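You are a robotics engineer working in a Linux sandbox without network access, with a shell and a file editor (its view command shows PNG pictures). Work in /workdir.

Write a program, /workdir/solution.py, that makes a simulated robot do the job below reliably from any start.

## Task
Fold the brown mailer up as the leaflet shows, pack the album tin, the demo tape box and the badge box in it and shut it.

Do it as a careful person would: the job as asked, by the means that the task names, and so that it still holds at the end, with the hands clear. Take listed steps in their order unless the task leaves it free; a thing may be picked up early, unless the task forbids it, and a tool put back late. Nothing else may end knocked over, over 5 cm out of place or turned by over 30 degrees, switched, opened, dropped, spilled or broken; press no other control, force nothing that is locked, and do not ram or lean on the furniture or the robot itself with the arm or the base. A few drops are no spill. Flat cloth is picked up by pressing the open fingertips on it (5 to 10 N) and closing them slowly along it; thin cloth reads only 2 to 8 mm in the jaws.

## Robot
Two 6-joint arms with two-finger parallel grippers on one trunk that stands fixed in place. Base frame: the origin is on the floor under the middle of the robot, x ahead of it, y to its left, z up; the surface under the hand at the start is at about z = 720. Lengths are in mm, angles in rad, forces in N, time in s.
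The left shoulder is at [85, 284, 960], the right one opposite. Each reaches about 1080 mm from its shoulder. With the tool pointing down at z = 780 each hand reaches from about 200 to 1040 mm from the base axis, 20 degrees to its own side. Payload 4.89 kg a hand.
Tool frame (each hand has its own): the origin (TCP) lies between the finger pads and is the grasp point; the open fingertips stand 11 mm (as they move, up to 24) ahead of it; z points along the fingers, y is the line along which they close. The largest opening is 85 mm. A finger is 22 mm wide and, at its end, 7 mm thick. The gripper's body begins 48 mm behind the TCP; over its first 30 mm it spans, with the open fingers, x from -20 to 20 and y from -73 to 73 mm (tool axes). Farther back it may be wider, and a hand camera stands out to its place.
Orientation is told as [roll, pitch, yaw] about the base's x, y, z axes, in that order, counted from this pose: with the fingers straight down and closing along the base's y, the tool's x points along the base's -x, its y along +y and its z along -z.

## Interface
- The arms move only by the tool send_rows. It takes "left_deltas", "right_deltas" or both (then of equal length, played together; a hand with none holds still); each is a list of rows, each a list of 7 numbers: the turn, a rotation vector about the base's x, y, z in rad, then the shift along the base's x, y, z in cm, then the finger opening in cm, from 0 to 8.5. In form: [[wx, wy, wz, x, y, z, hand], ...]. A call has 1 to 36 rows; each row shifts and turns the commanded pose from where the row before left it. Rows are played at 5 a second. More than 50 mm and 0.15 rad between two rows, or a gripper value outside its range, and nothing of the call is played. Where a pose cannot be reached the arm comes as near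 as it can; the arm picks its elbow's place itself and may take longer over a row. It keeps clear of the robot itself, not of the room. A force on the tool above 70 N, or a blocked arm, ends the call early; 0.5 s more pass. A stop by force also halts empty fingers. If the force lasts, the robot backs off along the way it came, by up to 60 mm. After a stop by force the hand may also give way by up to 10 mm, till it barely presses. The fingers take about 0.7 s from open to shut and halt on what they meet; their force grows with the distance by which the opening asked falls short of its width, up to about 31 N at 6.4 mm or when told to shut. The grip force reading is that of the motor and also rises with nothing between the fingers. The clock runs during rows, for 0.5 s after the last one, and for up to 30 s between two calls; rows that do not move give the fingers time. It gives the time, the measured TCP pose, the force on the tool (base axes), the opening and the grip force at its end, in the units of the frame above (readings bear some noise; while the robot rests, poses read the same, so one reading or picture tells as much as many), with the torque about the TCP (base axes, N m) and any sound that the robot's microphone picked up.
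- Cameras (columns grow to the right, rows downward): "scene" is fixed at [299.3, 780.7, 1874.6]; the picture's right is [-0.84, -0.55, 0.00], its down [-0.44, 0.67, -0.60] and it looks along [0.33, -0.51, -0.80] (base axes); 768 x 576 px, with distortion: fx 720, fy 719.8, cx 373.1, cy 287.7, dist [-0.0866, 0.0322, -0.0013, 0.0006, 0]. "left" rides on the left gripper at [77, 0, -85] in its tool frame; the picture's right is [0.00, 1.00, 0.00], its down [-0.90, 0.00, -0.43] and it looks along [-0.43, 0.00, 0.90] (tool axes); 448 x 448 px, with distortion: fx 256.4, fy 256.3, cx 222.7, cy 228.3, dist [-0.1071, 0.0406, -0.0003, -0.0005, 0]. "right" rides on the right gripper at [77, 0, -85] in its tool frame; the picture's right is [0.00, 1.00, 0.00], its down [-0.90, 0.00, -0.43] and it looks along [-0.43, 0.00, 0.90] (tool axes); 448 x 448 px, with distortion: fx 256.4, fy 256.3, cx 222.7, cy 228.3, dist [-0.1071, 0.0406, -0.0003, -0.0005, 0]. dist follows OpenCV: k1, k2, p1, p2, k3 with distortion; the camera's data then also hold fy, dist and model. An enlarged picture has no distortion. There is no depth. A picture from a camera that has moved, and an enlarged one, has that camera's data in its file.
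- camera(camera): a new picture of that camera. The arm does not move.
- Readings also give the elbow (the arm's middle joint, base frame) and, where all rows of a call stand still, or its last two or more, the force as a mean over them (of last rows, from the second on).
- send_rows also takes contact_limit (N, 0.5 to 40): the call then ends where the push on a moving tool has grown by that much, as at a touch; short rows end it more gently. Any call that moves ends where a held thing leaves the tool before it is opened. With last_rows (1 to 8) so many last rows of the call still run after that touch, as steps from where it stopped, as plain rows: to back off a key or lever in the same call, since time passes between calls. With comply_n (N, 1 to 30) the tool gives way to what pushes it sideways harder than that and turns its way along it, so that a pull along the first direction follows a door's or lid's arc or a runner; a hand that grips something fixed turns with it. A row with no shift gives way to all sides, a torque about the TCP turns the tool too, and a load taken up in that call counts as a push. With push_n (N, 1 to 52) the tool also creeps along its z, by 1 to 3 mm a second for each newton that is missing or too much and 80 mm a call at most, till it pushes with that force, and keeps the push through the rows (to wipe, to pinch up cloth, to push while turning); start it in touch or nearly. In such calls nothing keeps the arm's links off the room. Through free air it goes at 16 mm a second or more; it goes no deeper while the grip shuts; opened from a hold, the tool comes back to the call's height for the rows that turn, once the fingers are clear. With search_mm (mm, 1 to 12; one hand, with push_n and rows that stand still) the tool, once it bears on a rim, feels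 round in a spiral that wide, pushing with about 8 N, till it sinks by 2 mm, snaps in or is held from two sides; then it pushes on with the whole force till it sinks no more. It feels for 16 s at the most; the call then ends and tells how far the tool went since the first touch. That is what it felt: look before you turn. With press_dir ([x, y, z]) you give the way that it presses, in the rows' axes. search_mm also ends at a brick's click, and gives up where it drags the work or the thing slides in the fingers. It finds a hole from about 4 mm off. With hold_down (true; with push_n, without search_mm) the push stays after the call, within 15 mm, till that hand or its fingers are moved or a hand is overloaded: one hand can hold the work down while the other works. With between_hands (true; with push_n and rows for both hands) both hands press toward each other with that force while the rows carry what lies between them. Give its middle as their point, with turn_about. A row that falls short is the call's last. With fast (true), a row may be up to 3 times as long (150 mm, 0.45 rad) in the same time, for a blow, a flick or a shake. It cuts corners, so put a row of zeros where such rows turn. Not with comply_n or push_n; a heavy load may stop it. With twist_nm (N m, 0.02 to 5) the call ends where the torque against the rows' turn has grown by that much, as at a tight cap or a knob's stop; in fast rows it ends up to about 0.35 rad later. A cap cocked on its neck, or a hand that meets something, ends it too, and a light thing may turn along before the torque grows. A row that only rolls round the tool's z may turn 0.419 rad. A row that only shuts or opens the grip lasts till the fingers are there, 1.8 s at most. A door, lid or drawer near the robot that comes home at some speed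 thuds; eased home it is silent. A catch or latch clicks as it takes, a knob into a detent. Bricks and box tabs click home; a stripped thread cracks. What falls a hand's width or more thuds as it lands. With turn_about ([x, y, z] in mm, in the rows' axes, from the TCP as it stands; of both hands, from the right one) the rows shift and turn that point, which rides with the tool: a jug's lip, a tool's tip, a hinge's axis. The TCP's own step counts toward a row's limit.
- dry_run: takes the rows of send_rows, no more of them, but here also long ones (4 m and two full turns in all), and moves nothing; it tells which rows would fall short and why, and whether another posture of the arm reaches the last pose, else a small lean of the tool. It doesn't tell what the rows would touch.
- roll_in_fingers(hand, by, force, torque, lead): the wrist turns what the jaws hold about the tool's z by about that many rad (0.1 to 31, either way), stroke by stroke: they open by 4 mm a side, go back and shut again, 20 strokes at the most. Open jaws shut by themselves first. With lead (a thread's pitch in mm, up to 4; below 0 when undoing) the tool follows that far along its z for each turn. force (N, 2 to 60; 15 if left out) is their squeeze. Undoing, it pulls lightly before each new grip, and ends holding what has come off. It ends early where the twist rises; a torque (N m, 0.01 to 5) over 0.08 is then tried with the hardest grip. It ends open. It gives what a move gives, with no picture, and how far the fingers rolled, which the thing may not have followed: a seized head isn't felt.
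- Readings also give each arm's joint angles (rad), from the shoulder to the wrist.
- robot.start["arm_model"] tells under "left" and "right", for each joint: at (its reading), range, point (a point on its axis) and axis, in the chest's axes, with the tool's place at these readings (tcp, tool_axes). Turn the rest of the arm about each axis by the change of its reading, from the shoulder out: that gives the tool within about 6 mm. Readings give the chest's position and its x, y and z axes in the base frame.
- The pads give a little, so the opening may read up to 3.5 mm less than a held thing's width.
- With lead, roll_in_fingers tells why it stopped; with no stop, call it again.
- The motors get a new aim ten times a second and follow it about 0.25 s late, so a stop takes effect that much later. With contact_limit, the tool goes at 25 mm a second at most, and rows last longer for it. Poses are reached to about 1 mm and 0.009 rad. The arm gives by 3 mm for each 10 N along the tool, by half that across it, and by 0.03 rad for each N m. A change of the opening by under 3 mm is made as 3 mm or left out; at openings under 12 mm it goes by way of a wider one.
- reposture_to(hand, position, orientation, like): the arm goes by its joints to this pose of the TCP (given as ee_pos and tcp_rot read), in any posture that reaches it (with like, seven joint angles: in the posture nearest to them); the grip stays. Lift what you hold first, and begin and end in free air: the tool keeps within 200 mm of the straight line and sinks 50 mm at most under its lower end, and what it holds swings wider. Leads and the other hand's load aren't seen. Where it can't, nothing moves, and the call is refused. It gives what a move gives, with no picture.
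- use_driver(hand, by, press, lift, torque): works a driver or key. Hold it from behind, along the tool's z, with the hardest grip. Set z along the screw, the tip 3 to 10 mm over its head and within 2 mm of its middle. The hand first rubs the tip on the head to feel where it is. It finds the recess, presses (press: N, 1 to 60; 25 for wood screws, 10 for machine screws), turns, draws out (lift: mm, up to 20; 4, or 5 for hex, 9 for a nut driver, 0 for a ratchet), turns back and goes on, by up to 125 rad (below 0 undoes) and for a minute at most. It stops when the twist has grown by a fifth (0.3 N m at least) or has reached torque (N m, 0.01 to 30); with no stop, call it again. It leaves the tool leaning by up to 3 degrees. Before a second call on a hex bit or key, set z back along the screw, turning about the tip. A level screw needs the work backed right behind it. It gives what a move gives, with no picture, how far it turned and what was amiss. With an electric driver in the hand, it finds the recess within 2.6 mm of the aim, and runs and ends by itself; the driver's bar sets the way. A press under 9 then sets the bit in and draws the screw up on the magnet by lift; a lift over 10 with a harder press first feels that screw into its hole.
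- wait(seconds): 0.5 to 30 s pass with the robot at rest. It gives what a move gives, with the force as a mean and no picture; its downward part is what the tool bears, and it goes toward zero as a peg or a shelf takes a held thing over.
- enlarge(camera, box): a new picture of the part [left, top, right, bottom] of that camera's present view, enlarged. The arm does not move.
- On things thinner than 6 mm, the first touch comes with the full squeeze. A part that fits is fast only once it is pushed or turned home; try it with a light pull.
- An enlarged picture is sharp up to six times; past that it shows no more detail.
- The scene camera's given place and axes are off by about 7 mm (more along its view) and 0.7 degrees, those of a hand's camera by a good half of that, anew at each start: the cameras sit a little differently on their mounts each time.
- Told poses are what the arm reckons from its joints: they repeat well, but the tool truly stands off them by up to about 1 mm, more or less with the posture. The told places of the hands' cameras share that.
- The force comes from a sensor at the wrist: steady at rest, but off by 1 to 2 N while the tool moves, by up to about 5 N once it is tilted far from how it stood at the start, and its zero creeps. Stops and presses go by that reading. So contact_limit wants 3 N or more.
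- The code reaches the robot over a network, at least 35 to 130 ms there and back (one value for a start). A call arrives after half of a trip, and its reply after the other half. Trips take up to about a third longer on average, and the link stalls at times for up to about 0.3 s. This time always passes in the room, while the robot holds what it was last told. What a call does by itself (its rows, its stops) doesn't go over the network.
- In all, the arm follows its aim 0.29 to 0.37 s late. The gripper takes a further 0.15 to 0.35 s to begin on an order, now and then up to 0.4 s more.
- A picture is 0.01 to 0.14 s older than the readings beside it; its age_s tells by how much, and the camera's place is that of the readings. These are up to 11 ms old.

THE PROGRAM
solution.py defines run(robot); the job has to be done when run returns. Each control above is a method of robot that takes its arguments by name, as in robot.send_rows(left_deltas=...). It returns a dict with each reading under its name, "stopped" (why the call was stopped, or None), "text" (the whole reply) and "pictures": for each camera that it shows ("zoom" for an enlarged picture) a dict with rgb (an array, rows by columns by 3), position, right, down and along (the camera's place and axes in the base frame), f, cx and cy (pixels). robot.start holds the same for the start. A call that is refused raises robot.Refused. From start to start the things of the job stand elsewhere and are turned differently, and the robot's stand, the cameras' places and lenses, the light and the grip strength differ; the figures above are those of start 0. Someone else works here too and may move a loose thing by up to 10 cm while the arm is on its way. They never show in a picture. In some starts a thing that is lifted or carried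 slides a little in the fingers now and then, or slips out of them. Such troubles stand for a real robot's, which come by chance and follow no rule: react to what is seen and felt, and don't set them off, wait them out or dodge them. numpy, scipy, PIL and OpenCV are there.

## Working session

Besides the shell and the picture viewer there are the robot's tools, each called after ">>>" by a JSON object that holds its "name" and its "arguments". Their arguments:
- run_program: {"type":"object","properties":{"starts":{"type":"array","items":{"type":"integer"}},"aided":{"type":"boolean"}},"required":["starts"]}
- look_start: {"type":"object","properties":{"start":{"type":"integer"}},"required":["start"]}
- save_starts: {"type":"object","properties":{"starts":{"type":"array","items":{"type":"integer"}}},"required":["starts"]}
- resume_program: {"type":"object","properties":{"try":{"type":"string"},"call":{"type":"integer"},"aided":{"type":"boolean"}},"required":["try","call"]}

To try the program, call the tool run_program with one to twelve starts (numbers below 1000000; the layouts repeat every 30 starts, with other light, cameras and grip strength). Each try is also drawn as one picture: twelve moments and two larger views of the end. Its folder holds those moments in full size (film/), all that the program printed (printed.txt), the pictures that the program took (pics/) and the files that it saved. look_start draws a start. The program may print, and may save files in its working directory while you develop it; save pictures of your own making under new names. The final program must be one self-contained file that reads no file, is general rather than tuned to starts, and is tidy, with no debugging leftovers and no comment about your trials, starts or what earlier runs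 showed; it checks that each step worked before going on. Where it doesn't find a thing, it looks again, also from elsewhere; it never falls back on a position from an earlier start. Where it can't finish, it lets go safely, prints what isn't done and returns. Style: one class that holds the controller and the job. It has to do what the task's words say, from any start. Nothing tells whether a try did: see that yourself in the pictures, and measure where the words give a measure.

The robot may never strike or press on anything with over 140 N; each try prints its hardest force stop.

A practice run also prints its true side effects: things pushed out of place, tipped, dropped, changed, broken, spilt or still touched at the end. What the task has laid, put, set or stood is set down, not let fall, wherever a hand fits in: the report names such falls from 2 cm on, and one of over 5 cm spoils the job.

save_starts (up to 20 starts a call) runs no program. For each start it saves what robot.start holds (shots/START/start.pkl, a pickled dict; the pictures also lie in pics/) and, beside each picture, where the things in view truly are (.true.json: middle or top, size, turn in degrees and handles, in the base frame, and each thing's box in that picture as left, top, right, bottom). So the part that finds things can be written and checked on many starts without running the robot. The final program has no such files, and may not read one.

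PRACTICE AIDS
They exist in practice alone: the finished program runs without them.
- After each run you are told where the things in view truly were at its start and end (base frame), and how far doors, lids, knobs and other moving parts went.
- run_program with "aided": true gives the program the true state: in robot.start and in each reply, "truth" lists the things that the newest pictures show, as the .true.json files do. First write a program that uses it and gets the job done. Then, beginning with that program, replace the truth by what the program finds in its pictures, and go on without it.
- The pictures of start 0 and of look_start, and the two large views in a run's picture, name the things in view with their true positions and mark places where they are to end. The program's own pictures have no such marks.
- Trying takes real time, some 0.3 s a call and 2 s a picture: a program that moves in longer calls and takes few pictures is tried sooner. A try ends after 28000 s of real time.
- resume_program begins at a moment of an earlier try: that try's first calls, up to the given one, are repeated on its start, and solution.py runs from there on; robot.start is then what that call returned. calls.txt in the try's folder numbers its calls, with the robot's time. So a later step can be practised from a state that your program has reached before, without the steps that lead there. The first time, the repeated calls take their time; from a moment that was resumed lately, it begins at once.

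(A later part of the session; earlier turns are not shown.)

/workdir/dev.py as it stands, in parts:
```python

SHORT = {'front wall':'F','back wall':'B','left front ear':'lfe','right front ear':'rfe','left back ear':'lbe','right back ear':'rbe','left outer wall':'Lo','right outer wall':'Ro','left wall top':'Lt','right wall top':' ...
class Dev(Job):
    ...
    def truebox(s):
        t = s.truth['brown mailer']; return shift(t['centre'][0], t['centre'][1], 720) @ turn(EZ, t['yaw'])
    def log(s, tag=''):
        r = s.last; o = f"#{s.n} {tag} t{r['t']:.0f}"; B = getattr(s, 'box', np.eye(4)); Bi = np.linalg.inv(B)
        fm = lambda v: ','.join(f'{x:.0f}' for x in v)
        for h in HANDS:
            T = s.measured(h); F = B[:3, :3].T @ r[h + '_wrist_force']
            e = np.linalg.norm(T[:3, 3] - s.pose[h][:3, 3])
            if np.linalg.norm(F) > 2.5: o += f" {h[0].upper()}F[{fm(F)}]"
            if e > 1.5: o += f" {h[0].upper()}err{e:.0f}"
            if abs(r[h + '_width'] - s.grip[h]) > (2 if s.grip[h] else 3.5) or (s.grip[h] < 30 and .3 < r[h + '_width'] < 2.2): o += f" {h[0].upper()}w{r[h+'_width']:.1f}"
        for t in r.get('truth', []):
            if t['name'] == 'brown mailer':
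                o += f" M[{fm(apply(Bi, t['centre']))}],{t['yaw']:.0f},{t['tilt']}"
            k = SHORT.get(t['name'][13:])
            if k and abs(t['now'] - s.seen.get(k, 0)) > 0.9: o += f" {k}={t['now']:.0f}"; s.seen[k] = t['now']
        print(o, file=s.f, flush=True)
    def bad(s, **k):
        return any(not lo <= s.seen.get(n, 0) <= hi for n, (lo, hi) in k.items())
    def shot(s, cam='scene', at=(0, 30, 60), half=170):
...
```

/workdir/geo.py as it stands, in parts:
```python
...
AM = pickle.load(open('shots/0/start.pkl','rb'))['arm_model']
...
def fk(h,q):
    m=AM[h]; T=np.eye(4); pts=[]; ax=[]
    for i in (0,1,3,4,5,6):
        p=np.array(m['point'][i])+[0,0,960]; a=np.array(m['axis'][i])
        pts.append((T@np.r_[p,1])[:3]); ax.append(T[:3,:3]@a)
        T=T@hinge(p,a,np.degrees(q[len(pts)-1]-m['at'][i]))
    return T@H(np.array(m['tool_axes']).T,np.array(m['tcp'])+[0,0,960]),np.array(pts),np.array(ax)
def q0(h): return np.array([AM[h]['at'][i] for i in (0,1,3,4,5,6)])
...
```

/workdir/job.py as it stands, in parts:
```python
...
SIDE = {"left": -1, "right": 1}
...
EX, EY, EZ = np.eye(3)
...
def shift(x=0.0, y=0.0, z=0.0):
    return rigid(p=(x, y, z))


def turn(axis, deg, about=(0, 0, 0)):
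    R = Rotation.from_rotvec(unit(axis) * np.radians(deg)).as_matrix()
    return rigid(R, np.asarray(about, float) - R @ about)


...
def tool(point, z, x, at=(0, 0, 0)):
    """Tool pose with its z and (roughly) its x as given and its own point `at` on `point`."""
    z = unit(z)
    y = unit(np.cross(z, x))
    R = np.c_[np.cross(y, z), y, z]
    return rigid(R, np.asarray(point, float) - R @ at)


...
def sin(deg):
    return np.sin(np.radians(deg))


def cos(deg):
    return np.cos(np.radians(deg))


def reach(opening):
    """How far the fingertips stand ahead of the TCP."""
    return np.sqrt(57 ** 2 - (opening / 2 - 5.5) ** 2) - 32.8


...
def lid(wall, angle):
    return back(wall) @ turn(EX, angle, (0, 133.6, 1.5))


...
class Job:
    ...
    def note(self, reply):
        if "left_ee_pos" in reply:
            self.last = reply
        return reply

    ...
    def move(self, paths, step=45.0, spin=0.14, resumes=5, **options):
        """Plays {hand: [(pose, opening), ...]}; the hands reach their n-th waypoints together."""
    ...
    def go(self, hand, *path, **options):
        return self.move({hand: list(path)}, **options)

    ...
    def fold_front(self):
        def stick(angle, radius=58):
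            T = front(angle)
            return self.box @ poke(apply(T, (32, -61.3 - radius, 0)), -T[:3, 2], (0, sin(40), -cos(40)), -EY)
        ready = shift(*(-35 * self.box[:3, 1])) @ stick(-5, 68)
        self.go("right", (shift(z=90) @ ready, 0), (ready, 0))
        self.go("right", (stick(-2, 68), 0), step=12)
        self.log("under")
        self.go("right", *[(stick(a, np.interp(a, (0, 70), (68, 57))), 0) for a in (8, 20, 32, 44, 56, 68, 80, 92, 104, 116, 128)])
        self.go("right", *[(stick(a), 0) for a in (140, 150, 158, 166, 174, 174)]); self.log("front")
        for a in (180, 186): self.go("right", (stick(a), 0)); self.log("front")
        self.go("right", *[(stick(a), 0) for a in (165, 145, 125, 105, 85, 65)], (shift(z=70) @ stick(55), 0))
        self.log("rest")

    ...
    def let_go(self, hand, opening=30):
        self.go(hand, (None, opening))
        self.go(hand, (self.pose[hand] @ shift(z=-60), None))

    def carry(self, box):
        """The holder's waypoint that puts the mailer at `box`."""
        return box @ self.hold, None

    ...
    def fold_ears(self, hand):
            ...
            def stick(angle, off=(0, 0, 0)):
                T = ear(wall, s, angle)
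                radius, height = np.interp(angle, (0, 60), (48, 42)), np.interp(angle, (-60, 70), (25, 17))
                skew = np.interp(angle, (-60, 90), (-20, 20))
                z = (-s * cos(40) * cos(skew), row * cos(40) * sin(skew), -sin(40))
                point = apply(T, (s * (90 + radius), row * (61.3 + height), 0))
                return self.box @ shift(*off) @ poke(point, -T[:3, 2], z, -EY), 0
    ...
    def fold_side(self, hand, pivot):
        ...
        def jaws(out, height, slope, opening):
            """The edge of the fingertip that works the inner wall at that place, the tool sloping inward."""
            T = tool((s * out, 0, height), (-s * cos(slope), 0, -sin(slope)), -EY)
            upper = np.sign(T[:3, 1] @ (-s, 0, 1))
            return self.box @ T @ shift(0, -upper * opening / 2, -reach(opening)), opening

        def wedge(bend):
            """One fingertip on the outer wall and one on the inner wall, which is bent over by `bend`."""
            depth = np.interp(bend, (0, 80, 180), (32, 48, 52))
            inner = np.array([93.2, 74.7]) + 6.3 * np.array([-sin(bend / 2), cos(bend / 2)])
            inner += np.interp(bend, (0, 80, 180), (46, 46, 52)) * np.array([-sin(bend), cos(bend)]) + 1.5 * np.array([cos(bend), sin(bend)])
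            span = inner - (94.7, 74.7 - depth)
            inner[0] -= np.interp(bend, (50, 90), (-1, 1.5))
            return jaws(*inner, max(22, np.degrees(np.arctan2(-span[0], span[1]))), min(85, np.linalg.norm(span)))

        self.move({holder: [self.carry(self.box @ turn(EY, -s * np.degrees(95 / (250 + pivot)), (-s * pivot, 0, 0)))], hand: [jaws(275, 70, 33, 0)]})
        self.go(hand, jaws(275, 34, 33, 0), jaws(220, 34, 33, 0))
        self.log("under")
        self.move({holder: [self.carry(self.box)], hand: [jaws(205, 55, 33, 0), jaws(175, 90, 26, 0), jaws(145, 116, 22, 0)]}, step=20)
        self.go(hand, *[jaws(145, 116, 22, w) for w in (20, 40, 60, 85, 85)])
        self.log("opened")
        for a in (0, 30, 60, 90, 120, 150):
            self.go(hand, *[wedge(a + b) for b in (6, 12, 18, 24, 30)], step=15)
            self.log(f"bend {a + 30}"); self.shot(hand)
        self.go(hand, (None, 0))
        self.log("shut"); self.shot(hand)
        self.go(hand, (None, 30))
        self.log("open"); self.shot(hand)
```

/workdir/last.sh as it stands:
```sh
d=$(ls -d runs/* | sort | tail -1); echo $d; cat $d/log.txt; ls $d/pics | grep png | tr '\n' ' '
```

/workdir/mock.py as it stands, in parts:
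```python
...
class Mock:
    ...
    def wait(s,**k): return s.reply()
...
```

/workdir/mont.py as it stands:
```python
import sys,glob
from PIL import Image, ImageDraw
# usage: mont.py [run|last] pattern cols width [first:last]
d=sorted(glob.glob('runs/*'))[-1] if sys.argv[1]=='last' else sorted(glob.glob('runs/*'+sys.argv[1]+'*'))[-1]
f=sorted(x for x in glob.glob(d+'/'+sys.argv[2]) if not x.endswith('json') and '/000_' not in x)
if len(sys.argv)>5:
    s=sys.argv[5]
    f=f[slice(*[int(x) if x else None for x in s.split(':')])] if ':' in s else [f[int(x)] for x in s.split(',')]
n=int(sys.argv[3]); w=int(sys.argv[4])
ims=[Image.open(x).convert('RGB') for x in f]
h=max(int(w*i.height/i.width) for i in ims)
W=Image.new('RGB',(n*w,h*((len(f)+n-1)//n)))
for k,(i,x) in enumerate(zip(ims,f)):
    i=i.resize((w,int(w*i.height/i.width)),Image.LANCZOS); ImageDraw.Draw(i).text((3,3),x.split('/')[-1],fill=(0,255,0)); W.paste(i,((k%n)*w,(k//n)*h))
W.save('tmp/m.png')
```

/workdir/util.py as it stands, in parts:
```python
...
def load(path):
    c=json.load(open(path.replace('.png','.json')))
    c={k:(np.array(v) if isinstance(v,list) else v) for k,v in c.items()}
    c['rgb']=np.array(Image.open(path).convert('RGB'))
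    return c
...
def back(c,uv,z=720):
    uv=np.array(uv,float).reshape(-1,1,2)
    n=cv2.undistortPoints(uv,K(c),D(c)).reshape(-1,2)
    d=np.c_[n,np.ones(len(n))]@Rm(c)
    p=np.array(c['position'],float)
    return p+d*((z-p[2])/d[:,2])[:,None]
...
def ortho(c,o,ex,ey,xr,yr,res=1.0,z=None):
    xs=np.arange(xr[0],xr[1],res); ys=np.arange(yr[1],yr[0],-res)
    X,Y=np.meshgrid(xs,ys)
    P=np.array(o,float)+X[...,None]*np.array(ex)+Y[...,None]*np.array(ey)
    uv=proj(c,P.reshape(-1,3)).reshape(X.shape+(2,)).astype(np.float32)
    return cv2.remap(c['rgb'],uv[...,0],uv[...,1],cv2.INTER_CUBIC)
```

```bash
cd /workdir && sh last.sh; python3 mont.py last 'pics/0[1-9]*.png' 5 320
```

```text
runs/023_start0
#2 caged t5 M[-0,0,1],-103,0
#3 slid t9 RF[0,3,3] Rerr2 M[1,9,2],-87,0
#4 off t11 M[3,8,2],-87,0
#6 pressed t15 LF[0,-6,19] M[-0,0,1],-87,0
#8 under t18 LF[0,-5,20] RF[-0,-5,-2] Rerr2 M[0,1,1],-87,0 F=8
#10 front t23 LF[0,-1,21] Lerr2 RF[3,-12,21] Rerr14 M[0,3,1],-87,0 F=155 rfe=-53 lfe=-53
#11 front t24 LF[-0,0,18] Lerr2 RF[5,-12,22] Rerr14 M[0,3,1],-87,0 F=161 rfe=-78 lfe=-78
#12 front t25 LF[-0,-0,20] Lerr2 RF[7,-15,32] Rerr19 M[0,3,1],-87,0 rfe=-79 lfe=-79
#13 rest t27 LF[0,-2,20] Lerr2 M[0,3,1],-87,0 F=87 rfe=-39 lfe=-39
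#15 pinched t32 LF[0,-2,21] Lerr3 M[-0,0,1],-87,0 F=84
#18 rolled t41 M[12,0,56],-87,22 Ro=10 Rt=5 Ri=4 rbe=1
#20 wing t44 M[12,0,56],-87,22
#21 back t50 LF[-3,1,9] Lerr2 RF[3,-3,-0] M[1,-2,2],-87,0 lid=-37 rw=1 lbe=-1 B=136 Ro=-0 rbe=-1
#25 back rest t55 M[-0,0,4],-87,2 F=86 lid=-10 B=90 Rt=1
   STOP stopped in row 4 (left hand): the force on the tool changed by as much as was asked; the commanded pose now lies on the row's line, as far along as th
#26 down t56 M[-0,0,2],-87,0 F=84 B=92
#28 level t58 M[-0,-2,2],-87,0 B=91
#30 ready t62 M[-0,-3,1],-87,0 lid=-9 Ri=1 B=90
#31 ear t67 LF[-3,1,0] RF[2,-3,-1] Rerr2 M[-1,-3,2],-87,0 rbe=172 lid=-8 rw=-0
#32 ear rest t69 M[-0,-4,2],-87,0 lid=-8 rbe=89
#33 ear t74 M[-1,-5,2],-87,0 rfe=159 F=81
#34 ear rest t76 Rerr2 M[-0,-5,2],-87,0 lid=-8 rfe=82 B=89
#35 pushed t79 RF[1,-2,-2] M[0,1,2],-87,0 F=92 lid=-10 B=92
#36 front rest t80 Rerr2 M[-0,-2,2],-87,0 F=88 B=91
#38 under t83 LF[0,-0,4] M[-6,-4,37],-87,13 Ri=-0 Rt=-0 Ro=-2
#40 opened t87 RF[2,-2,-1] M[-0,-4,1],-87,0 Ri=5 Rt=5 Ro=63 lid=-8 rfe=85 B=90
#41 bend 30 t90 LF[-2,-0,2] RF[3,-1,-0] Rerr2 M[-0,-4,1],-87,0 Rt=14 Ri=12 Ro=90 rfe=90 F=84
#43 bend 60 t92 RF[2,-1,2] M[-0,-4,1],-87,0 Rt=41 Ri=14
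#45 bend 90 t93 LF[-3,-0,2] M[-1,-4,2],-87,0 Rt=74 Ri=12
   STOP stopped in row 5 (right hand): the held thing left the tool; the commanded pose is now the measured one
#48 bend 120 t97 M[-1,-4,1],-88,0 Rt=90 Ri=23
#50 bend 150 t99 LF[-3,-0,1] M[-1,-4,2],-88,0 Ri=55 Rt=95 F=85
#52 bend 180 t101 Lerr2 RF[-6,1,10] Rerr7 Rw22.8 M[1,-4,1],-87,0 Ri=67 Ro=89 Rt=96 lid=-9 B=91
#54 shut t102 Lerr2 RF[-6,1,10] Rerr7 Rw22.4 M[1,-4,1],-87,0
#56 open t104 Rerr7 M[-0,-3,1],-87,0 Ri=69 Rt=90
000_left.png 000_right.png 000_scene.png 037_zoom.png 055_right.png 057_right.png 060_right.png 063_right.png 066_right.png 068_right.png 070_right.png 072_right.png 
```

View /workdir/tmp/m.png

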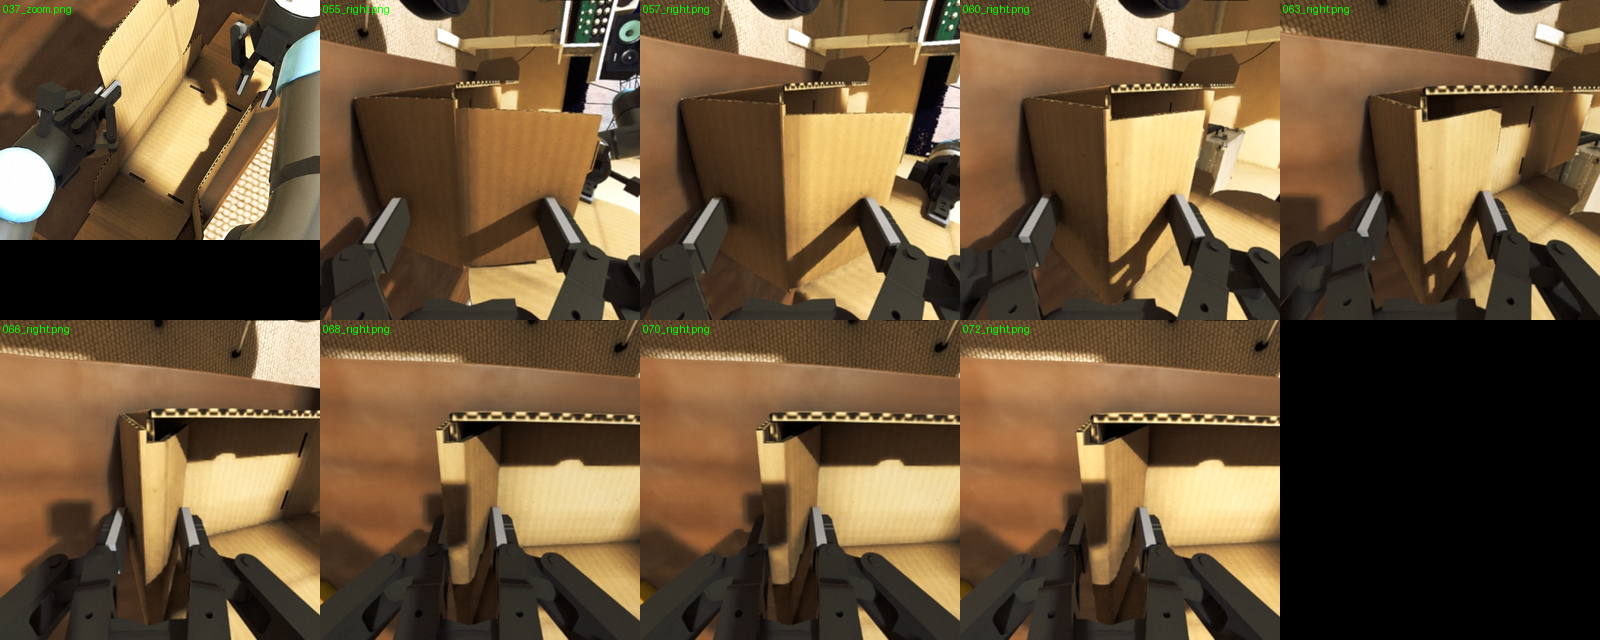

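```bash
cd /workdir
python3 - <<'E'
s=open('/workdir/dev.py').read()
s=s.replace("        s.n = 0\n","        s.n = 0\n        if STATE:\n            for k, v in pickle.loads(bytes.fromhex(STATE)).items(): setattr(s, k, v)\n")
s=s.replace("        print(o, file=s.f, flush=True)\n","        print(o, file=s.f, flush=True)\n        with open('states.txt', 'a') as g: print(s.n, pickle.dumps({k: v for k, v in vars(s).items() if k not in ('robot', 'last', 'f', 'sc')}).hex(), file=g)\n")
s=s.replace("SHORT = {","import pickle\nSHORT = {")
open('/workdir/dev.py','w').write(s)
s=open('/workdir/job.py').read()
old=s[s.index("        def wedge(bend):"):s.index("        self.move({holder: [self.carry(self.box @ turn(EY, -s * np.deg")]
new='''        def wedge(bend):
            """One fingertip on the outer wall and one on the inner wall, which is bent over by `bend`."""
            inner = np.array([93.2, 74.7]) + 6.3 * np.array([-sin(bend / 2), cos(bend / 2)])
            inner += np.interp(bend, (80, 140), (46, 60)) * np.array([-sin(bend), cos(bend)]) + 1.5 * np.array([cos(bend), sin(bend)])
            inner[1] = max(inner[1], np.interp(bend, (156, 180), (19, 22)))
            span = inner - (94.7, np.interp(bend, (0, 80, 140, 160, 180), (43, 27, 15, 16, 21.5)))
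            inner[0] -= np.interp(bend, (50, 90), (-1, 1.5))
            return jaws(*inner, max(22, np.degrees(np.arctan2(-span[0], span[1]))), min(85, np.linalg.norm(span)))

'''
s=s.replace(old,new)
s=s.replace('''        for a in (0, 30, 60, 90, 120, 150):
            self.go(hand, *[wedge(a + b) for b in (6, 12, 18, 24, 30)], step=15)
            self.log(f"bend {a + 30}"); self.shot(hand)
        self.go(hand, (None, 0))
        self.log("shut"); self.shot(hand)
''','''        self.go(hand, *[wedge(b) for b in range(6, 151, 6)], step=15)
        self.log("bend 150")
        for a in (150, 160, 170):
            self.go(hand, *[wedge(a + b) for b in (2.5, 5, 7.5, 10)])
            self.log(f"bend {a + 10}")
        self.go(hand, (None, 0))
        self.log("shut"); self.shot(hand)
        self.go(hand, (shift(z=-4) @ self.pose[hand], None), step=2)
        self.log("down")
        self.go(hand, (shift(z=3) @ self.pose[hand], None))
''')
s=s.replace("self.go(hand, (None, 30))\n        self.log(\"open\")","self.go(hand, (None, 40))\n        self.log(\"open\")")
s=s.replace("for a in (180, 186): self.go(\"right\", (stick(a), 0)); self.log(\"front\")","").replace("(140, 150, 158, 166, 174, 174)","(140, 150, 158, 166, 174, 179, 183, 183)")
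open('/workdir/job.py','w').write(s)
E
cat > mk.sh <<'E'
cat job.py dev.py exp.py > solution.py
if [ -n "$1" ]; then echo "STATE = '$(grep "^$2 " runs/$1_*/states.txt | tail -1 | cut -d' ' -f2)'" >> solution.py; else echo "STATE = ''" >> solution.py; fi
E
cp exp.py full.py
cat > exp.py <<'E'


def run(robot):
    j = Dev(robot)
    j.n = 36; j.grip = {'left': 0, 'right': 0}
    j.note(robot.wait(seconds=0.5)); j.box = j.truebox()
    j.hold = np.linalg.inv(j.box) @ j.pose['left']
    j.fold_side('right', 147)
E
sh mk.sh
```

```text
(no output)
```

>>> {"name": "resume_program", "arguments": {"try": "023_start0", "call": 36, "aided": true}}

```text
start 0: the program ran to its end; ended at 105 s after 15 calls; force stops 0; side effects: band box lid is still touched; band box flap is still touched; band box left dust is still touched; picture: runs/024_start0/film.png
truly, at the start (base frame, mm): brown mailer middle [718.0, 236.0, 721.0], turned -103.0 degrees; album tin middle [639.0, -85.0, 728.0], turned 43.0 degrees; brown mailer inside top [721.0, 235.0, 723.0], turned -103.0 degrees; demo tape box middle [808.0, -11.0, 728.0], turned -162.0 degrees; badge box middle [939.0, -36.0, 728.0], turned -79.0 degrees; brown mailer left front ear middle [651.0, 373.0, 721.0], turned to -0.0 degrees (shut 90.0, open 0.0); red-dot key middle [678.0, -305.0, 730.0], turned -87.0 degrees; brown mailer front wall middle [623.0, 259.0, 721.0], turned to 0.0 degrees (shut 90.0, open 0.0); brown mailer right inner wall middle [669.0, 33.0, 721.0], turned to 0.0 degrees (shut 90.0, open 0.0); black-dot key middle [673.0, -370.0, 730.0], turned -92.0 degrees; brown mailer right wall top middle [678.0, 71.0, 721.0], turned to 0.0 degrees (shut 90.0, open 0.0); brown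 mailer left outer wall middle [748.0, 362.0, 721.0], turned to 0.0 degrees (shut 90.0, open 0.0); purple-dot key middle [848.0, -305.0, 730.0], turned -88.0 degrees; brown mailer right front ear middle [596.0, 144.0, 721.0], turned to -0.0 degrees (shut 90.0, open 0.0); brown mailer left wall top middle [757.0, 401.0, 721.0], turned to 0.0 degrees (shut 90.0, open 0.0); brown mailer left inner wall middle [766.0, 439.0, 721.0], turned to 0.0 degrees (shut 90.0, open 0.0)
truly, at the end (base frame, mm): brown mailer middle [636.0, 257.0, 722.0], turned -87.0 degrees; album tin middle [639.0, -85.0, 728.0], turned 43.0 degrees; brown mailer inside top [640.0, 258.0, 723.0], turned -87.0 degrees; demo tape box middle [808.0, -11.0, 728.0], turned -162.0 degrees; badge box middle [939.0, -36.0, 728.0], turned -79.0 degrees; brown mailer right inner wall middle [640.0, 171.0, 760.0], turned to 105.4 degrees (shut 90.0, open 0.0); brown mailer right outer wall middle [640.0, 164.0, 758.0], turned to 89.8 degrees (shut 90.0, open 0.0); brown mailer right wall top middle [640.0, 167.0, 796.0], turned to 73.8 degrees (shut 90.0, open 0.0); brown mailer right back ear middle [674.0, 169.0, 757.0], turned to 89.6 degrees (shut 90.0, open 0.0); brown mailer right front ear middle [603.0, 166.0, 759.0], turned to 89.6 degrees (shut 90.0, open 0.0); brown mailer left lid wing middle [702.0, 370.0, 854.0], turned to 0.0 degrees (shut 90.0, open 0.0); brown mailer tuck flap middle [720.0, 261.0, 946.0], turned to 0.0 degrees (shut 90.0, open 0.0); brown mailer lid middle [707.0, 261.0, 854.0], turned to -8.2 degrees (shut 90.0, open 0.0); brown mailer back wall middle [698.0, 260.0, 758.0], turned to 89.7 degrees (shut 90.0, open 0.0); brown mailer right lid wing middle [712.0, 151.0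, 854.0], turned to -0.2 degrees (shut 90.0, open 0.0); brown mailer front wall middle [571.0, 254.0, 758.0], turned to 84.9 degrees (shut 90.0, open 0.0)
truly, parts that move: brown mailer left front ear turns from 90 (shut) to 0 (open) degrees: -0 at the start, -78.8 to -0 on the way, -39.3 at the end; brown mailer front wall turns from 90 (shut) to 0 (open) degrees: 0 at the start, -0.1 to 162 on the way, 84.9 at the end; brown mailer right inner wall turns from 90 (shut) to 0 (open) degrees: 0 at the start, -0.2 to 109.8 on the way, 105.4 at the end; brown mailer right wall top turns from 90 (shut) to 0 (open) degrees: 0 at the start, -0.3 to 92.3 on the way, 73.8 at the end; brown mailer left outer wall turns from 90 (shut) to 0 (open) degrees: 0 at the start, 0 to 2.4 on the way, 2.4 at the end; brown mailer right front ear turns from 90 (shut) to 0 (open) degrees: -0 at the start, -78.8 to 158.8 on the way, 89.6 at the end; brown mailer left wall top turns from 90 (shut) to 0 (open) degrees: 0 at the start, 0 to 7.5 on the way, 7.5 at the end; brown mailer left inner wall turns from 90 (shut) to 0 (open) degrees: 0 at the start, 0 to 0 on the way, 0 at the end
```

```bash
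cd /workdir && sh last.sh; tail -3 runs/024_start0/calls.txt; python3 mont.py last 'pics/0[1-9]*.png' 4 400
```

```text
runs/024_start0
#39 under t84 LF[1,-1,3] M[-6,-1,37],-87,13 lid=-8 Ro=-2 lbe=-1 B=90 rfe=82 rbe=89
#41 opened t88 RF[1,-3,-1] M[-1,-2,2],-87,0 Ri=5 Rt=5 Ro=64 rfe=85
#42 bend 150 t95 LF[-5,-0,3] Lerr2 RF[1,0,3] Rw36.7 M[-3,-2,2],-88,0 Ro=90 Ri=61 Rt=91 rfe=90 F=84
#43 bend 160 t97 LF[-3,-1,3] M[-2,-2,2],-88,0 Ri=69 Rt=92
#44 bend 170 t98 RF[0,1,-2] Rw22.4 M[-0,-2,2],-87,0 Ri=81 Ro=89 Rt=86
#45 bend 180 t100 Rw11.6 M[-0,-2,2],-87,0 Ri=108 Rt=69
#46 shut t101 RF[-1,2,-2] Rw10.5 M[-0,-2,2],-87,0 Ri=110
#48 down t102 RF[1,0,5] Rerr3 Rw9.9 M[-0,-2,2],-87,0 Rt=70
#50 open t104 M[-0,-2,2],-87,0 Ri=105 Rt=74
063_right.png 067_right.png 49 103.2 s send_rows
50 104.5 s send_rows
51 104.6 s camera
```

View /workdir/tmp/m.png

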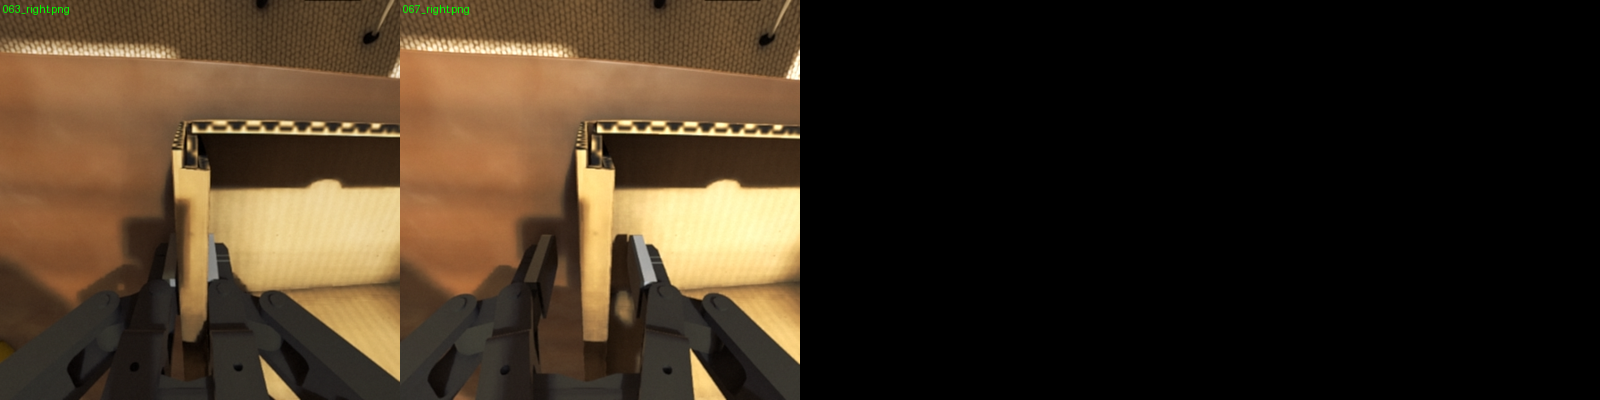

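```bash
cd /workdir
python3 - <<'E'
s=open('/workdir/job.py').read()
old=s[s.index('        self.log("shut"); self.shot(hand)'):]
new='''        self.log("shut")
        self.go(hand, (None, 22))
        top = self.box @ tool((s * 89, 0, 76), -EZ, -EY, (0, 0, reach(0)))
        self.go(hand, (shift(z=16) @ top, None), (None, 0))
        self.go(hand, (shift(z=-8) @ top, 0), step=3, contact_limit=14)
        self.log("top"); print(self.last["text"], list(self.last), file=self.f)
        self.go(hand, (shift(z=16) @ top, 0), (None, 30))
        self.log("seated")

    def take_side(self, hand):
        grip = tool((SIDE[hand] * 90, 0, 45), -EZ, -EY)
        self.go(hand, (self.box @ grip, 30))
        self.go(hand, (None, 0))
        self.hold = grip
        self.log("side held")
'''
s=s.replace(old,new)
open('/workdir/job.py','w').write(s)
E
cat > exp.py <<'E'


def run(robot):
    j = Dev(robot)
    j.n = 36; j.grip = {'left': 0, 'right': 0}
    j.note(robot.wait(seconds=0.5)); j.box = j.truebox()
    j.hold = np.linalg.inv(j.box) @ j.pose['left']
    j.fold_side('right', 147)
    j.take_side('right')
    j.let_go('left')
    j.go('left', (j.box @ tool((-230, 60, 130), (cos(40), 0, -sin(40)), -EY), 0))
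    j.log('ready')
    j.fold_ears('left')
    j.fold_side('left', 95)
    j.shot()
E
sh mk.sh
```

```text
(no output)
```

>>> {"name": "resume_program", "arguments": {"try": "023_start0", "call": 36, "aided": true}}

```text
start 0: the program ran to its end; ended at 161 s after 38 calls; force stops 0; side effects: band box right side is still touched; band box right inner is still touched; picture: runs/025_start0/film.png
truly, at the start (base frame, mm): brown mailer middle [718.0, 236.0, 721.0], turned -103.0 degrees; album tin middle [639.0, -85.0, 728.0], turned 43.0 degrees; brown mailer inside top [721.0, 235.0, 723.0], turned -103.0 degrees; demo tape box middle [808.0, -11.0, 728.0], turned -162.0 degrees; badge box middle [939.0, -36.0, 728.0], turned -79.0 degrees; brown mailer left front ear middle [651.0, 373.0, 721.0], turned to -0.0 degrees (shut 90.0, open 0.0); red-dot key middle [678.0, -305.0, 730.0], turned -87.0 degrees; brown mailer front wall middle [623.0, 259.0, 721.0], turned to 0.0 degrees (shut 90.0, open 0.0); brown mailer right inner wall middle [669.0, 33.0, 721.0], turned to 0.0 degrees (shut 90.0, open 0.0); black-dot key middle [673.0, -370.0, 730.0], turned -92.0 degrees; brown mailer right wall top middle [678.0, 71.0, 721.0], turned to 0.0 degrees (shut 90.0, open 0.0); brown mailer left outer wall middle [748.0, 362.0, 721.0], turned to 0.0 degrees (shut 90.0, open 0.0); purple-dot key middle [848.0, -305.0, 730.0], turned -88.0 degrees; brown mailer right front ear middle [596.0, 144.0, 721.0], turned to -0.0 degrees (shut 90.0, open 0.0); brown mailer left wall top middle [757.0, 401.0, 721.0], turned to 0.0 degrees (shut 90.0, open 0.0); brown mailer left inner wall middle [766.0, 439.0, 721.0], turned to 0.0 degrees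 (shut 90.0, open 0.0)
truly, at the end (base frame, mm): brown mailer middle [637.0, 257.0, 722.0], turned -87.0 degrees; album tin middle [639.0, -85.0, 728.0], turned 43.0 degrees; brown mailer inside top [641.0, 257.0, 723.0], turned -87.0 degrees; demo tape box middle [808.0, -11.0, 728.0], turned -162.0 degrees; badge box middle [939.0, -36.0, 728.0], turned -79.0 degrees; brown mailer right inner wall middle [642.0, 170.0, 761.0], turned to 109.6 degrees (shut 90.0, open 0.0); brown mailer right outer wall middle [642.0, 164.0, 758.0], turned to 90.0 degrees (shut 90.0, open 0.0); brown mailer right wall top middle [642.0, 167.0, 796.0], turned to 70.5 degrees (shut 90.0, open 0.0); brown mailer right back ear middle [678.0, 169.0, 758.0], turned to 89.6 degrees (shut 90.0, open 0.0); brown mailer right front ear middle [605.0, 165.0, 759.0], turned to 89.6 degrees (shut 90.0, open 0.0); brown mailer left wall top middle [632.0, 347.0, 795.0], turned to 83.3 degrees (shut 90.0, open 0.0); brown mailer left outer wall middle [632.0, 350.0, 758.0], turned to 89.6 degrees (shut 90.0, open 0.0); brown mailer left lid wing middle [712.0, 370.0, 852.0], turned to 0.0 degrees (shut 90.0, open 0.0); brown mailer left back ear middle [668.0, 349.0, 758.0], turned to 89.5 degrees (shut 90.0, open 0.0); brown mailer left front ear middle [596.0, 345.0, 759.0], turned to 89.5 degrees (shut 90.0, open 0.0); brown mailer back wall middle [700.0, 260.0, 758.0], turned to 86.6 degrees (shut 90.0, open 0.0)
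truly, parts that move: brown mailer left front ear turns from 90 (shut) to 0 (open) degrees: -0 at the start, -0 to 166.8 on the way, 89.5 at the end; brown mailer front wall turns from 90 (shut) to 0 (open) degrees: 0 at the start, 0 to 87.8 on the way, 84.7 at the end; brown mailer right inner wall turns from 90 (shut) to 0 (open) degrees: 0 at the start, -0.2 to 109.9 on the way, 109.6 at the end; brown mailer right wall top turns from 90 (shut) to 0 (open) degrees: 0 at the start, -0.3 to 92.4 on the way, 70.5 at the end; brown mailer left outer wall turns from 90 (shut) to 0 (open) degrees: 0 at the start, -0.6 to 90.2 on the way, 89.6 at the end; brown mailer right front ear turns from 90 (shut) to 0 (open) degrees: -0 at the start, -0 to 89.8 on the way, 89.6 at the end; brown mailer left wall top turns from 90 (shut) to 0 (open) degrees: 0 at the start, 0 to 95.9 on the way, 83.3 at the end; brown mailer left inner wall turns from 90 (shut) to 0 (open) degrees: 0 at the start, 0 to 110.2 on the way, 96.1 at the end
```

```bash
cd /workdir && sh last.sh | cut -c1-400 | grep -v "^left\|^right\|^chest"
```

```text
runs/025_start0
#39 under t84 LF[0,-0,3] M[-6,-1,37],-87,13 lid=-8 Ro=-2 lbe=-1 B=90 rfe=82 rbe=89
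#41 opened t88 RF[1,-2,-0] M[-0,-2,2],-87,0 Ri=5 Rt=5 Ro=64 rfe=85
#42 bend 150 t96 LF[-3,-0,1] RF[3,-1,0] M[-1,-2,2],-87,0 Ri=58 Ro=89 Rt=91 rfe=89 F=84
#43 bend 160 t97 LF[-3,-1,2] M[-1,-2,2],-88,0 Ri=67 Rt=92
#44 bend 170 t99 Rw22.4 M[-0,-2,2],-87,0 Ri=82 Rt=85
#45 bend 180 t102 M[-0,-2,2],-87,0 Ri=109 Ro=90 Rt=69
#46 shut t103 LF[-0,-1,2] Rw9.9 M[-1,-2,3],-87,1 Rt=70
   STOP stopped in row 8 (right hand): the force on the tool changed by as much as was asked; the commanded pose now lies on the row's line, as far along as t
#49 top t109 M[-0,-1,2],-87,0 Rt=69
t: 109.3
stopped in row 8 (right hand): the force on the tool changed by as much as was asked; the commanded pose now lies on the row's line, as far along as the tool got ['stopped', 'text', 't', 'left_ee_pos', 'left_tcp_rot', 'left_wrist_force', 'left_moment', 'left_width', 'left_finger_force', 'left_joint angles', 'left_elbow', 'right_ee_pos', 'right_tcp_rot', 'right_wrist_force', 'right_moment', 'right_
#50 seated t111 M[-0,-1,2],-87,0
#52 side held t114 Rw9.2 M[-0,-1,2],-87,0 Ri=110 Rt=70
#55 ready t120 Rw9.2 M[-0,-1,2],-87,0 Li=1 lid=-11
#56 ear t124 Rw9.2 M[-0,0,2],-87,0 lbe=168 Lt=1
#57 ear rest t126 Rw9.2 M[-0,-1,2],-87,0 lbe=86
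#58 ear t131 Rw9.2 M[-0,-2,2],-87,0 lfe=167
#59 ear rest t133 Rw9.2 M[-0,-1,2],-87,0 lfe=86
#61 under t135 Rw9.2 M[5,-2,28],-87,16 B=89
#63 opened t139 Rw9.2 M[-0,-1,2],-87,0 Li=5 Lt=5 Lo=63 B=88
#64 bend 150 t146 LF[-2,-1,1] Lw37.7 Rw9.2 M[1,-1,2],-87,0 Lo=90 Li=56 Lt=95 lbe=90 lfe=90
#65 bend 160 t148 Rw9.2 M[-0,-1,2],-87,0 Li=63 Lt=96 B=87
#66 bend 170 t150 Lw22.8 Rw9.2 M[-0,-1,2],-87,0 Li=80 Lo=89 Lt=87
#67 bend 180 t152 LF[3,-1,-2] Lw11.6 RF[-2,0,1] Rw9.2 M[-1,-1,3],-87,0 Li=109 Lt=70
#68 shut t153 LF[2,-0,-4] Lw9.9 RF[-1,-1,2] Rw9.2 M[-0,-1,2],-87,0 Li=110
   STOP stopped in row 8 (left hand): the force on the tool changed by as much as was asked; the commanded pose now lies on the row's line, as far along as th
   | heard: click, click
#71 top t159 Rw9.2 M[-0,-1,2],-87,0 Lt=83 Li=96
t: 158.7
heard: click, click
stopped in row 8 (left hand): the force on the tool changed by as much as was asked; the commanded pose now lies on the row's line, as far along as the tool got ['stopped', 'text', 't', 'left_ee_pos', 'left_tcp_rot', 'left_wrist_force', 'left_moment', 'left_width', 'left_finger_force', 'left_joint angles', 'left_elbow', 'right_ee_pos', 'right_tcp_rot', 'right_wrist_force', 'right_moment', 'right_w
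#72 seated t160 Rw9.2 M[-0,-1,2],-87,0
096_scene.png 097_zoom.png 
```

```bash
cd /workdir
grep -o "\['stopped.*" runs/025_start0/log.txt | tail -1 | cut -c300-; python3 - <<'E'
import json,numpy as np
for n in range(20):
    t=json.load(open(f'shots/{n}/pics/000_scene.true.json')); t=t if isinstance(t,list) else t['things']
    if n==0: print([ (x['name'],) for x in t if 'mailer' not in x['name']]); print([x for x in t if 'tin' in x['name']])
    o=f'{n:2d} '
    for nm in ('brown mailer','album tin','demo tape box','badge box'):
        x=[x for x in t if x['name']==nm]
        if not x: o+=' -- '; continue
        x=x[0]; c=x['centre']; r=np.hypot(c[0]-60,c[1]+420); az=np.degrees(np.arctan2(c[1]+420,c[0]-60)); l=np.hypot(c[0]-60,c[1]-420)
        o+=f"({c[0]:.0f},{c[1]:.0f})" + (f"y{x['yaw']:.0f} | " if nm[0:2]=='br' else f"R{r:.0f} L{l:.0f} a{(x['yaw']-az+90)%180-90:.0f} | ")
    print(o)
E
```

```text
bow', "left joints allow a turn about the tool's z of", 'chest position', 'chest axes', 'heard', 'stopped in row 8 (left hand)', 'truth', 'pictures']
[('album tin',), ('demo tape box',), ('badge box',), ('red-dot key',), ('black-dot key',), ('purple-dot key',)]
[{'name': 'album tin', 'centre': [639.0, -85.0, 728.0], 'size': [89.0, 53.0, 16.0], 'yaw': 43.0, 'tilt': 0, 'foot_top_z': [720.0, 736.0], 'box': [449, 253, 497, 280]}]
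 0 (718,236)y-103 | (639,-85)R669 L768 a13 | (808,-11)R853 L863 a-11 | (939,-36)R959 L990 a77 | 
 1 (702,146)y-74 | (628,-320)R577 L933 a66 | (833,-222)R798 L1005 a37 | (653,-194)R635 L854 a36 | 
 2 (718,122)y-77 | (668,-172)R657 L849 a12 | (915,-23)R943 L963 a-30 | (886,-139)R872 L997 a-2 | 
 3 (693,250)y-86 | (687,-98)R705 L813 a90 | (878,-47)R899 L942 a33 | (793,-59)R817 L876 a69 | 
 4 (765,160)y-5 | (691,-99)R708 L817 a71 | (591,-99)R620 L743 a48 | (718,-232)R684 L926 a-32 | 
 5 (655,257)y-76 | (661,-116)R674 L805 a47 | (912,-58)R926 L977 a-9 | (881,108)R976 L878 a32 | 
 6 (713,245)y-69 | (710,-147)R705 L863 a72 | (806,-167)R788 L949 a22 | (918,10)R960 L951 a-29 | 
 7 (710,274)y-140 | (654,-95)R677 L786 a-15 | (962,-28)R983 L1007 a-46 | (862,-130)R853 L972 a0 | 
 8 (710,242)y-106 | (749,-30)R792 L823 a31 | (858,-44)R882 L923 a82 | (797,-165)R780 L941 a-31 | 
 9 (730,238)y-70 | (683,-76)R712 L796 a-12 | (841,-129)R833 L955 a-31 | (620,-199)R602 L835 a55 | 
10 (708,174)y-68 | (595,-204)R577 L822 a-41 | (703,-158)R694 L865 a58 | (796,-238)R758 L987 a-4 | 
11 (720,276)y-112 | (677,-106)R692 L811 a9 | (970,-9)R999 L1006 a15 | (779,-105)R785 L890 a87 | 
12 (737,179)y-60 | (608,-70)R650 L735 a58 | (728,-101)R740 L847 a-72 | (950,49)R1006 L964 a-2 | 
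13 (719,216)y-92 | (687,-126)R693 L831 a46 | (845,-101)R847 L942 a-28 | (880,-11)R916 L926 a-23 | 
14 (727,172)y-71 | (767,-156)R755 L912 a45 | (934,30)R983 L957 a42 | (900,-136)R887 L1007 a-70 | 
15 (698,200)y-98 | (899,-115)R893 L995 a-25 | (1016,41)R1061 L1028 a-4 | (777,-70)R798 L868 a-20 | 
16 (683,150)y-63 | (614,-204)R595 L834 a-46 | (796,-197)R769 L960 a-84 | (961,-6)R992 L997 a-54 | 
17 (718,253)y-72 | (647,5)R725 L719 a50 | (901,-11)R935 L945 a56 | (654,-141)R656 L817 a-47 | 
18 (707,262)y-74 | (778,-88)R791 L880 a-78 | (991,32)R1035 L1009 a-64 | (662,-81)R691 L783 a58 | 
19 (706,230)y-76 | (702,-83)R725 L816 a43 | (840,-161)R822 L973 a-72 | (937,50)R995 L952 a36 | 
```

```bash
cd /workdir
python3 - <<'E'
import geo,pickle,numpy as np
np.set_printoptions(precision=2,suppress=True)
for h in ('left','right'):
    T,pts,ax=geo.fk(h,geo.q0(h)); print(h,geo.q0(h)); print(np.c_[pts,ax]); print(T[:3,3], np.degrees(geo.AM[h]['range']).T)
for n in range(0,20,3):
    s=pickle.load(open(f'shots/{n}/start.pkl','rb')); print(n,s['chest position'],s['left_ee_pos'],s['right_ee_pos'],s['left_tcp_rot'],s['right_tcp_rot'],s["left joints allow a turn about the tool's z of"])
E
python3 - <<'E'
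from util import *
ims=[]
for n in (0,5,7,11,12,15,16,18):
    c=load(f'shots/{n}/pics/000_scene.png')
    im=ortho(c,(0,0,728),(0,-1,0),(1,0,0),(-300,420),(500,1150),1.8)
    im=np.ascontiguousarray(im); cv2.putText(im,str(n),(5,20),0,.7,(0,255,0),2); ims.append(im)
Image.fromarray(np.vstack([np.hstack(ims[:4]),np.hstack(ims[4:])])).save('tmp/m.png')
E
```

```text
left [-0.18 -0.04  2.01  1.98  1.57 -0.18]
[[  60.    420.    960.      0.      0.     -1.  ]
 [  85.    284.3   960.     -0.18    0.98    0.  ]
 [  45.9   410.3  1384.7    -0.18    0.98    0.  ]
 [ 400.1   475.4  1229.9     0.18   -0.98    0.  ]
 [ 423.1   350.5  1229.9     0.98    0.18    0.  ]
 [ 521.5   368.6  1130.     -0.      0.      1.  ]]
[521.7 368.6 987.9] [[-170.  -95.    0.    2.  -66. -170. -175.]
 [ 170.  112.    0.  164.  273.  170.  175.]]
right [0.23 0.41 1.47 1.87 1.57 0.23]
[[  60.   -420.    960.      0.      0.      1.  ]
 [  28.9  -285.6   960.     -0.23    0.97    0.  ]
 [ 222.6  -375.2  1350.1    -0.23    0.97    0.  ]
 [ 587.1  -290.9  1232.9     0.23   -0.97    0.  ]
 [ 558.5  -167.1  1232.9    -0.97   -0.23    0.  ]
 [ 655.8  -144.6  1132.9    -0.      0.     -1.  ]]
[ 655.7 -144.5  990.8] [[-170.  -95.    0.    2.  -66. -170. -175.]
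 [ 170.  112.    0.  164.  273.  170.  175.]]Traceback (most recent call last):
  File "<stdin>", line 6, in <module>
KeyError: "left joints allow a turn about the tool's z of"
```

View /workdir/tmp/m.png

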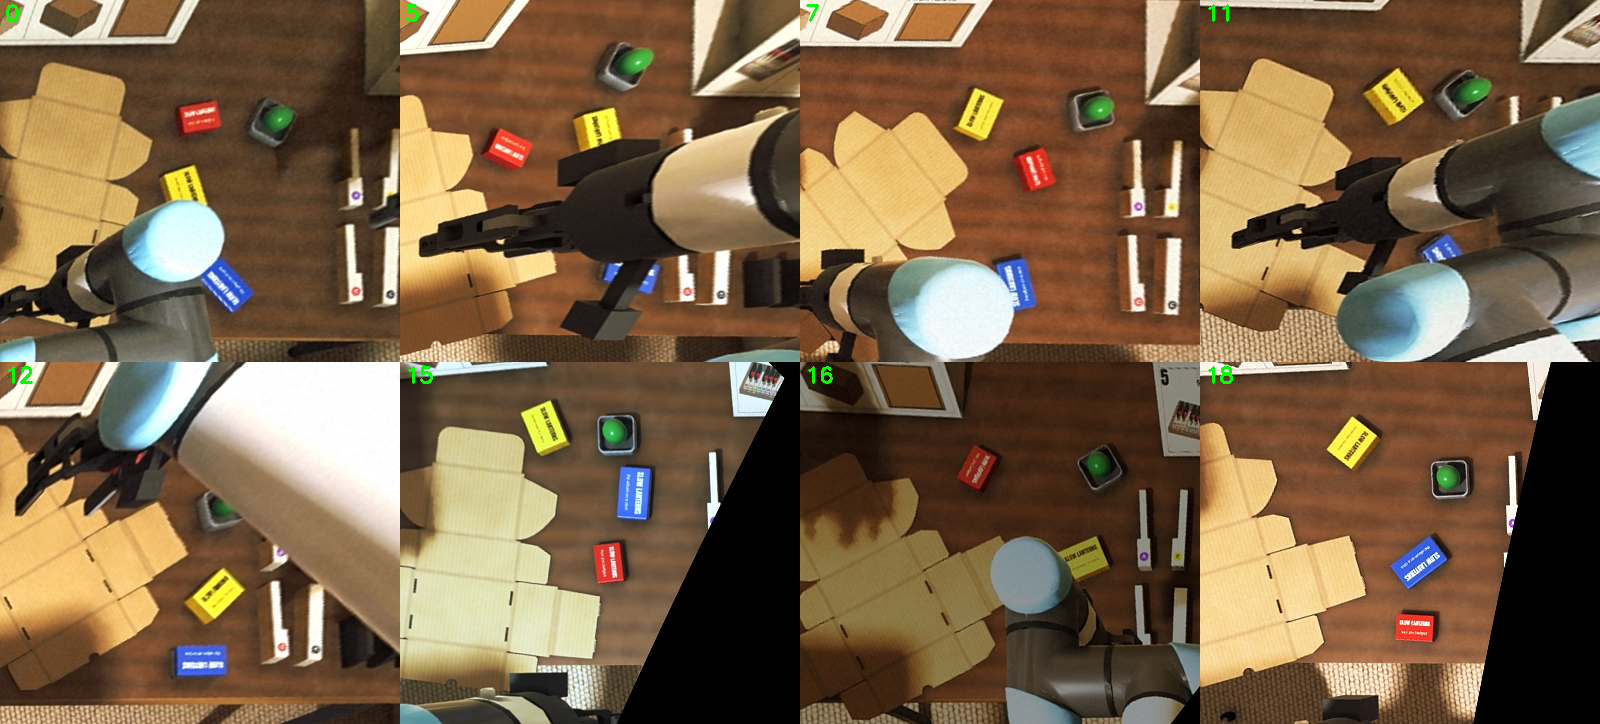

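```bash
cd /workdir && python3 - <<'E'
from util import *
import pickle
def green(c):
    h=cv2.cvtColor(c['rgb'],cv2.COLOR_RGB2HSV).astype(int)
    m=((h[...,0]>45)&(h[...,0]<80)&(h[...,1]>120)&(h[...,2]>50)).astype(np.uint8)
    n,l,st,ce=cv2.connectedComponentsWithStats(m); o=[]
    for i in range(1,n):
        if st[i,4]>60:
            p=back(c,ce[i],770)[0]
            if 700<p[0]<1150 and -350<p[1]<200: o.append((st[i,4],ce[i],st[i]))
    return max(o,key=lambda x:x[0]) if o else None
ims=[]
for n in range(20):
    s=pickle.load(open(f'shots/{n}/start.pkl','rb'))
    if n%4==0: print(n,s['chest position'],s['left_ee_pos'],s['right_ee_pos'],s['left_tcp_rot'],s['right_tcp_rot'])
    c=load(f'shots/{n}/pics/000_scene.png'); g=green(c)
    if g is None: print(n,'-'); continue
    print(n,back(c,g[1],770)[0].round(), np.round(c['position']), np.round(c['along'],2))
    u,v=g[1].astype(int); im=c['rgb'][max(0,v-35):v+45,max(0,u-40):u+40]; ims.append(cv2.resize(im,(240,240),interpolation=cv2.INTER_CUBIC))
Image.fromarray(np.vstack([np.hstack(ims[:6]),np.hstack(ims[6:12])])).save('tmp/m.png')
E
```

```text
0 [-0.1, -0.1, 960.0] [521.7, 368.7, 987.8] [655.8, -144.3, 990.7] [0.0, -0.002, -0.002] [0.0, 0.0, 0.0]
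0 [ 914. -165.  770.] [ 299.  781. 1875.] [ 0.33 -0.51 -0.8 ]
1 [ 937. -141.  770.] [ 662.  760. 1438.] [ 0.12 -0.73 -0.67]
2 [ 986. -167.  770.] [ 260.  608. 1407.] [ 0.49 -0.58 -0.65]
3 [1006.  -13.  770.] [ 128. 1316. 1887.] [ 0.4  -0.66 -0.64]
4 [0.3, -0.1, 959.8] [664.7, 360.0, 971.9] [718.6, -326.3, 997.0] [-0.002, 0.0, 0.002] [0.0, 0.0, 0.0]
4 -
5 [1010.  -62.  770.] [ 548.  872. 1430.] [ 0.31 -0.65 -0.69]
6 [ 991. -127.  770.] [ 611.  783. 1463.] [ 0.19 -0.66 -0.72]
7 [ 940. -194.  770.] [ 656.  639. 1609.] [ 0.12 -0.53 -0.84]
8 [-0.0, 0.0, 960.0] [693.1, 390.4, 962.7] [637.0, -188.1, 996.2] [0.0, 0.0, -0.002] [0.005, 0.0, 0.005]
8 -
9 [ 822. -234.  770.] [ 628. -522. 1558.] [ 0.13  0.6  -0.79]
10 [ 911. -234.  770.] [ -33.  983. 2106.] [ 0.45 -0.51 -0.74]
11 [ 962. -133.  770.] [ 432. 1097. 1669.] [ 0.27 -0.71 -0.65]
12 [0.1, 0.0, 959.9] [664.4, 409.2, 979.3] [537.6, -158.2, 995.3] [0.0, 0.0, 0.0] [0.0, 0.0, 0.0]
12 -
13 [1006.  -61.  770.] [ 412.  882. 1818.] [ 0.32 -0.54 -0.78]
14 [1023. -105.  770.] [ 745.  712. 1500.] [ 0.17 -0.63 -0.76]
15 [1003.  -99.  770.] [ 597. -366. 1566.] [ 0.26  0.55 -0.79]
16 [0.1, -0.0, 960.2] [659.3, 267.0, 984.6] [539.0, -277.5, 973.7] [0.0, 0.0, 0.0] [0.0, 0.0, 0.0]
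16 [ 941. -243.  770.] [ 236. -514. 1948.] [ 0.34  0.46 -0.82]
17 [1012.  -21.  770.] [ 262. 1513. 1738.] [ 0.28 -0.78 -0.56]
18 [ 928. -158.  770.] [ 635. -391. 1577.] [ 0.12  0.57 -0.81]
19 [1027. -178.  770.] [ 658. -406. 1600.] [ 0.1   0.55 -0.83]
```

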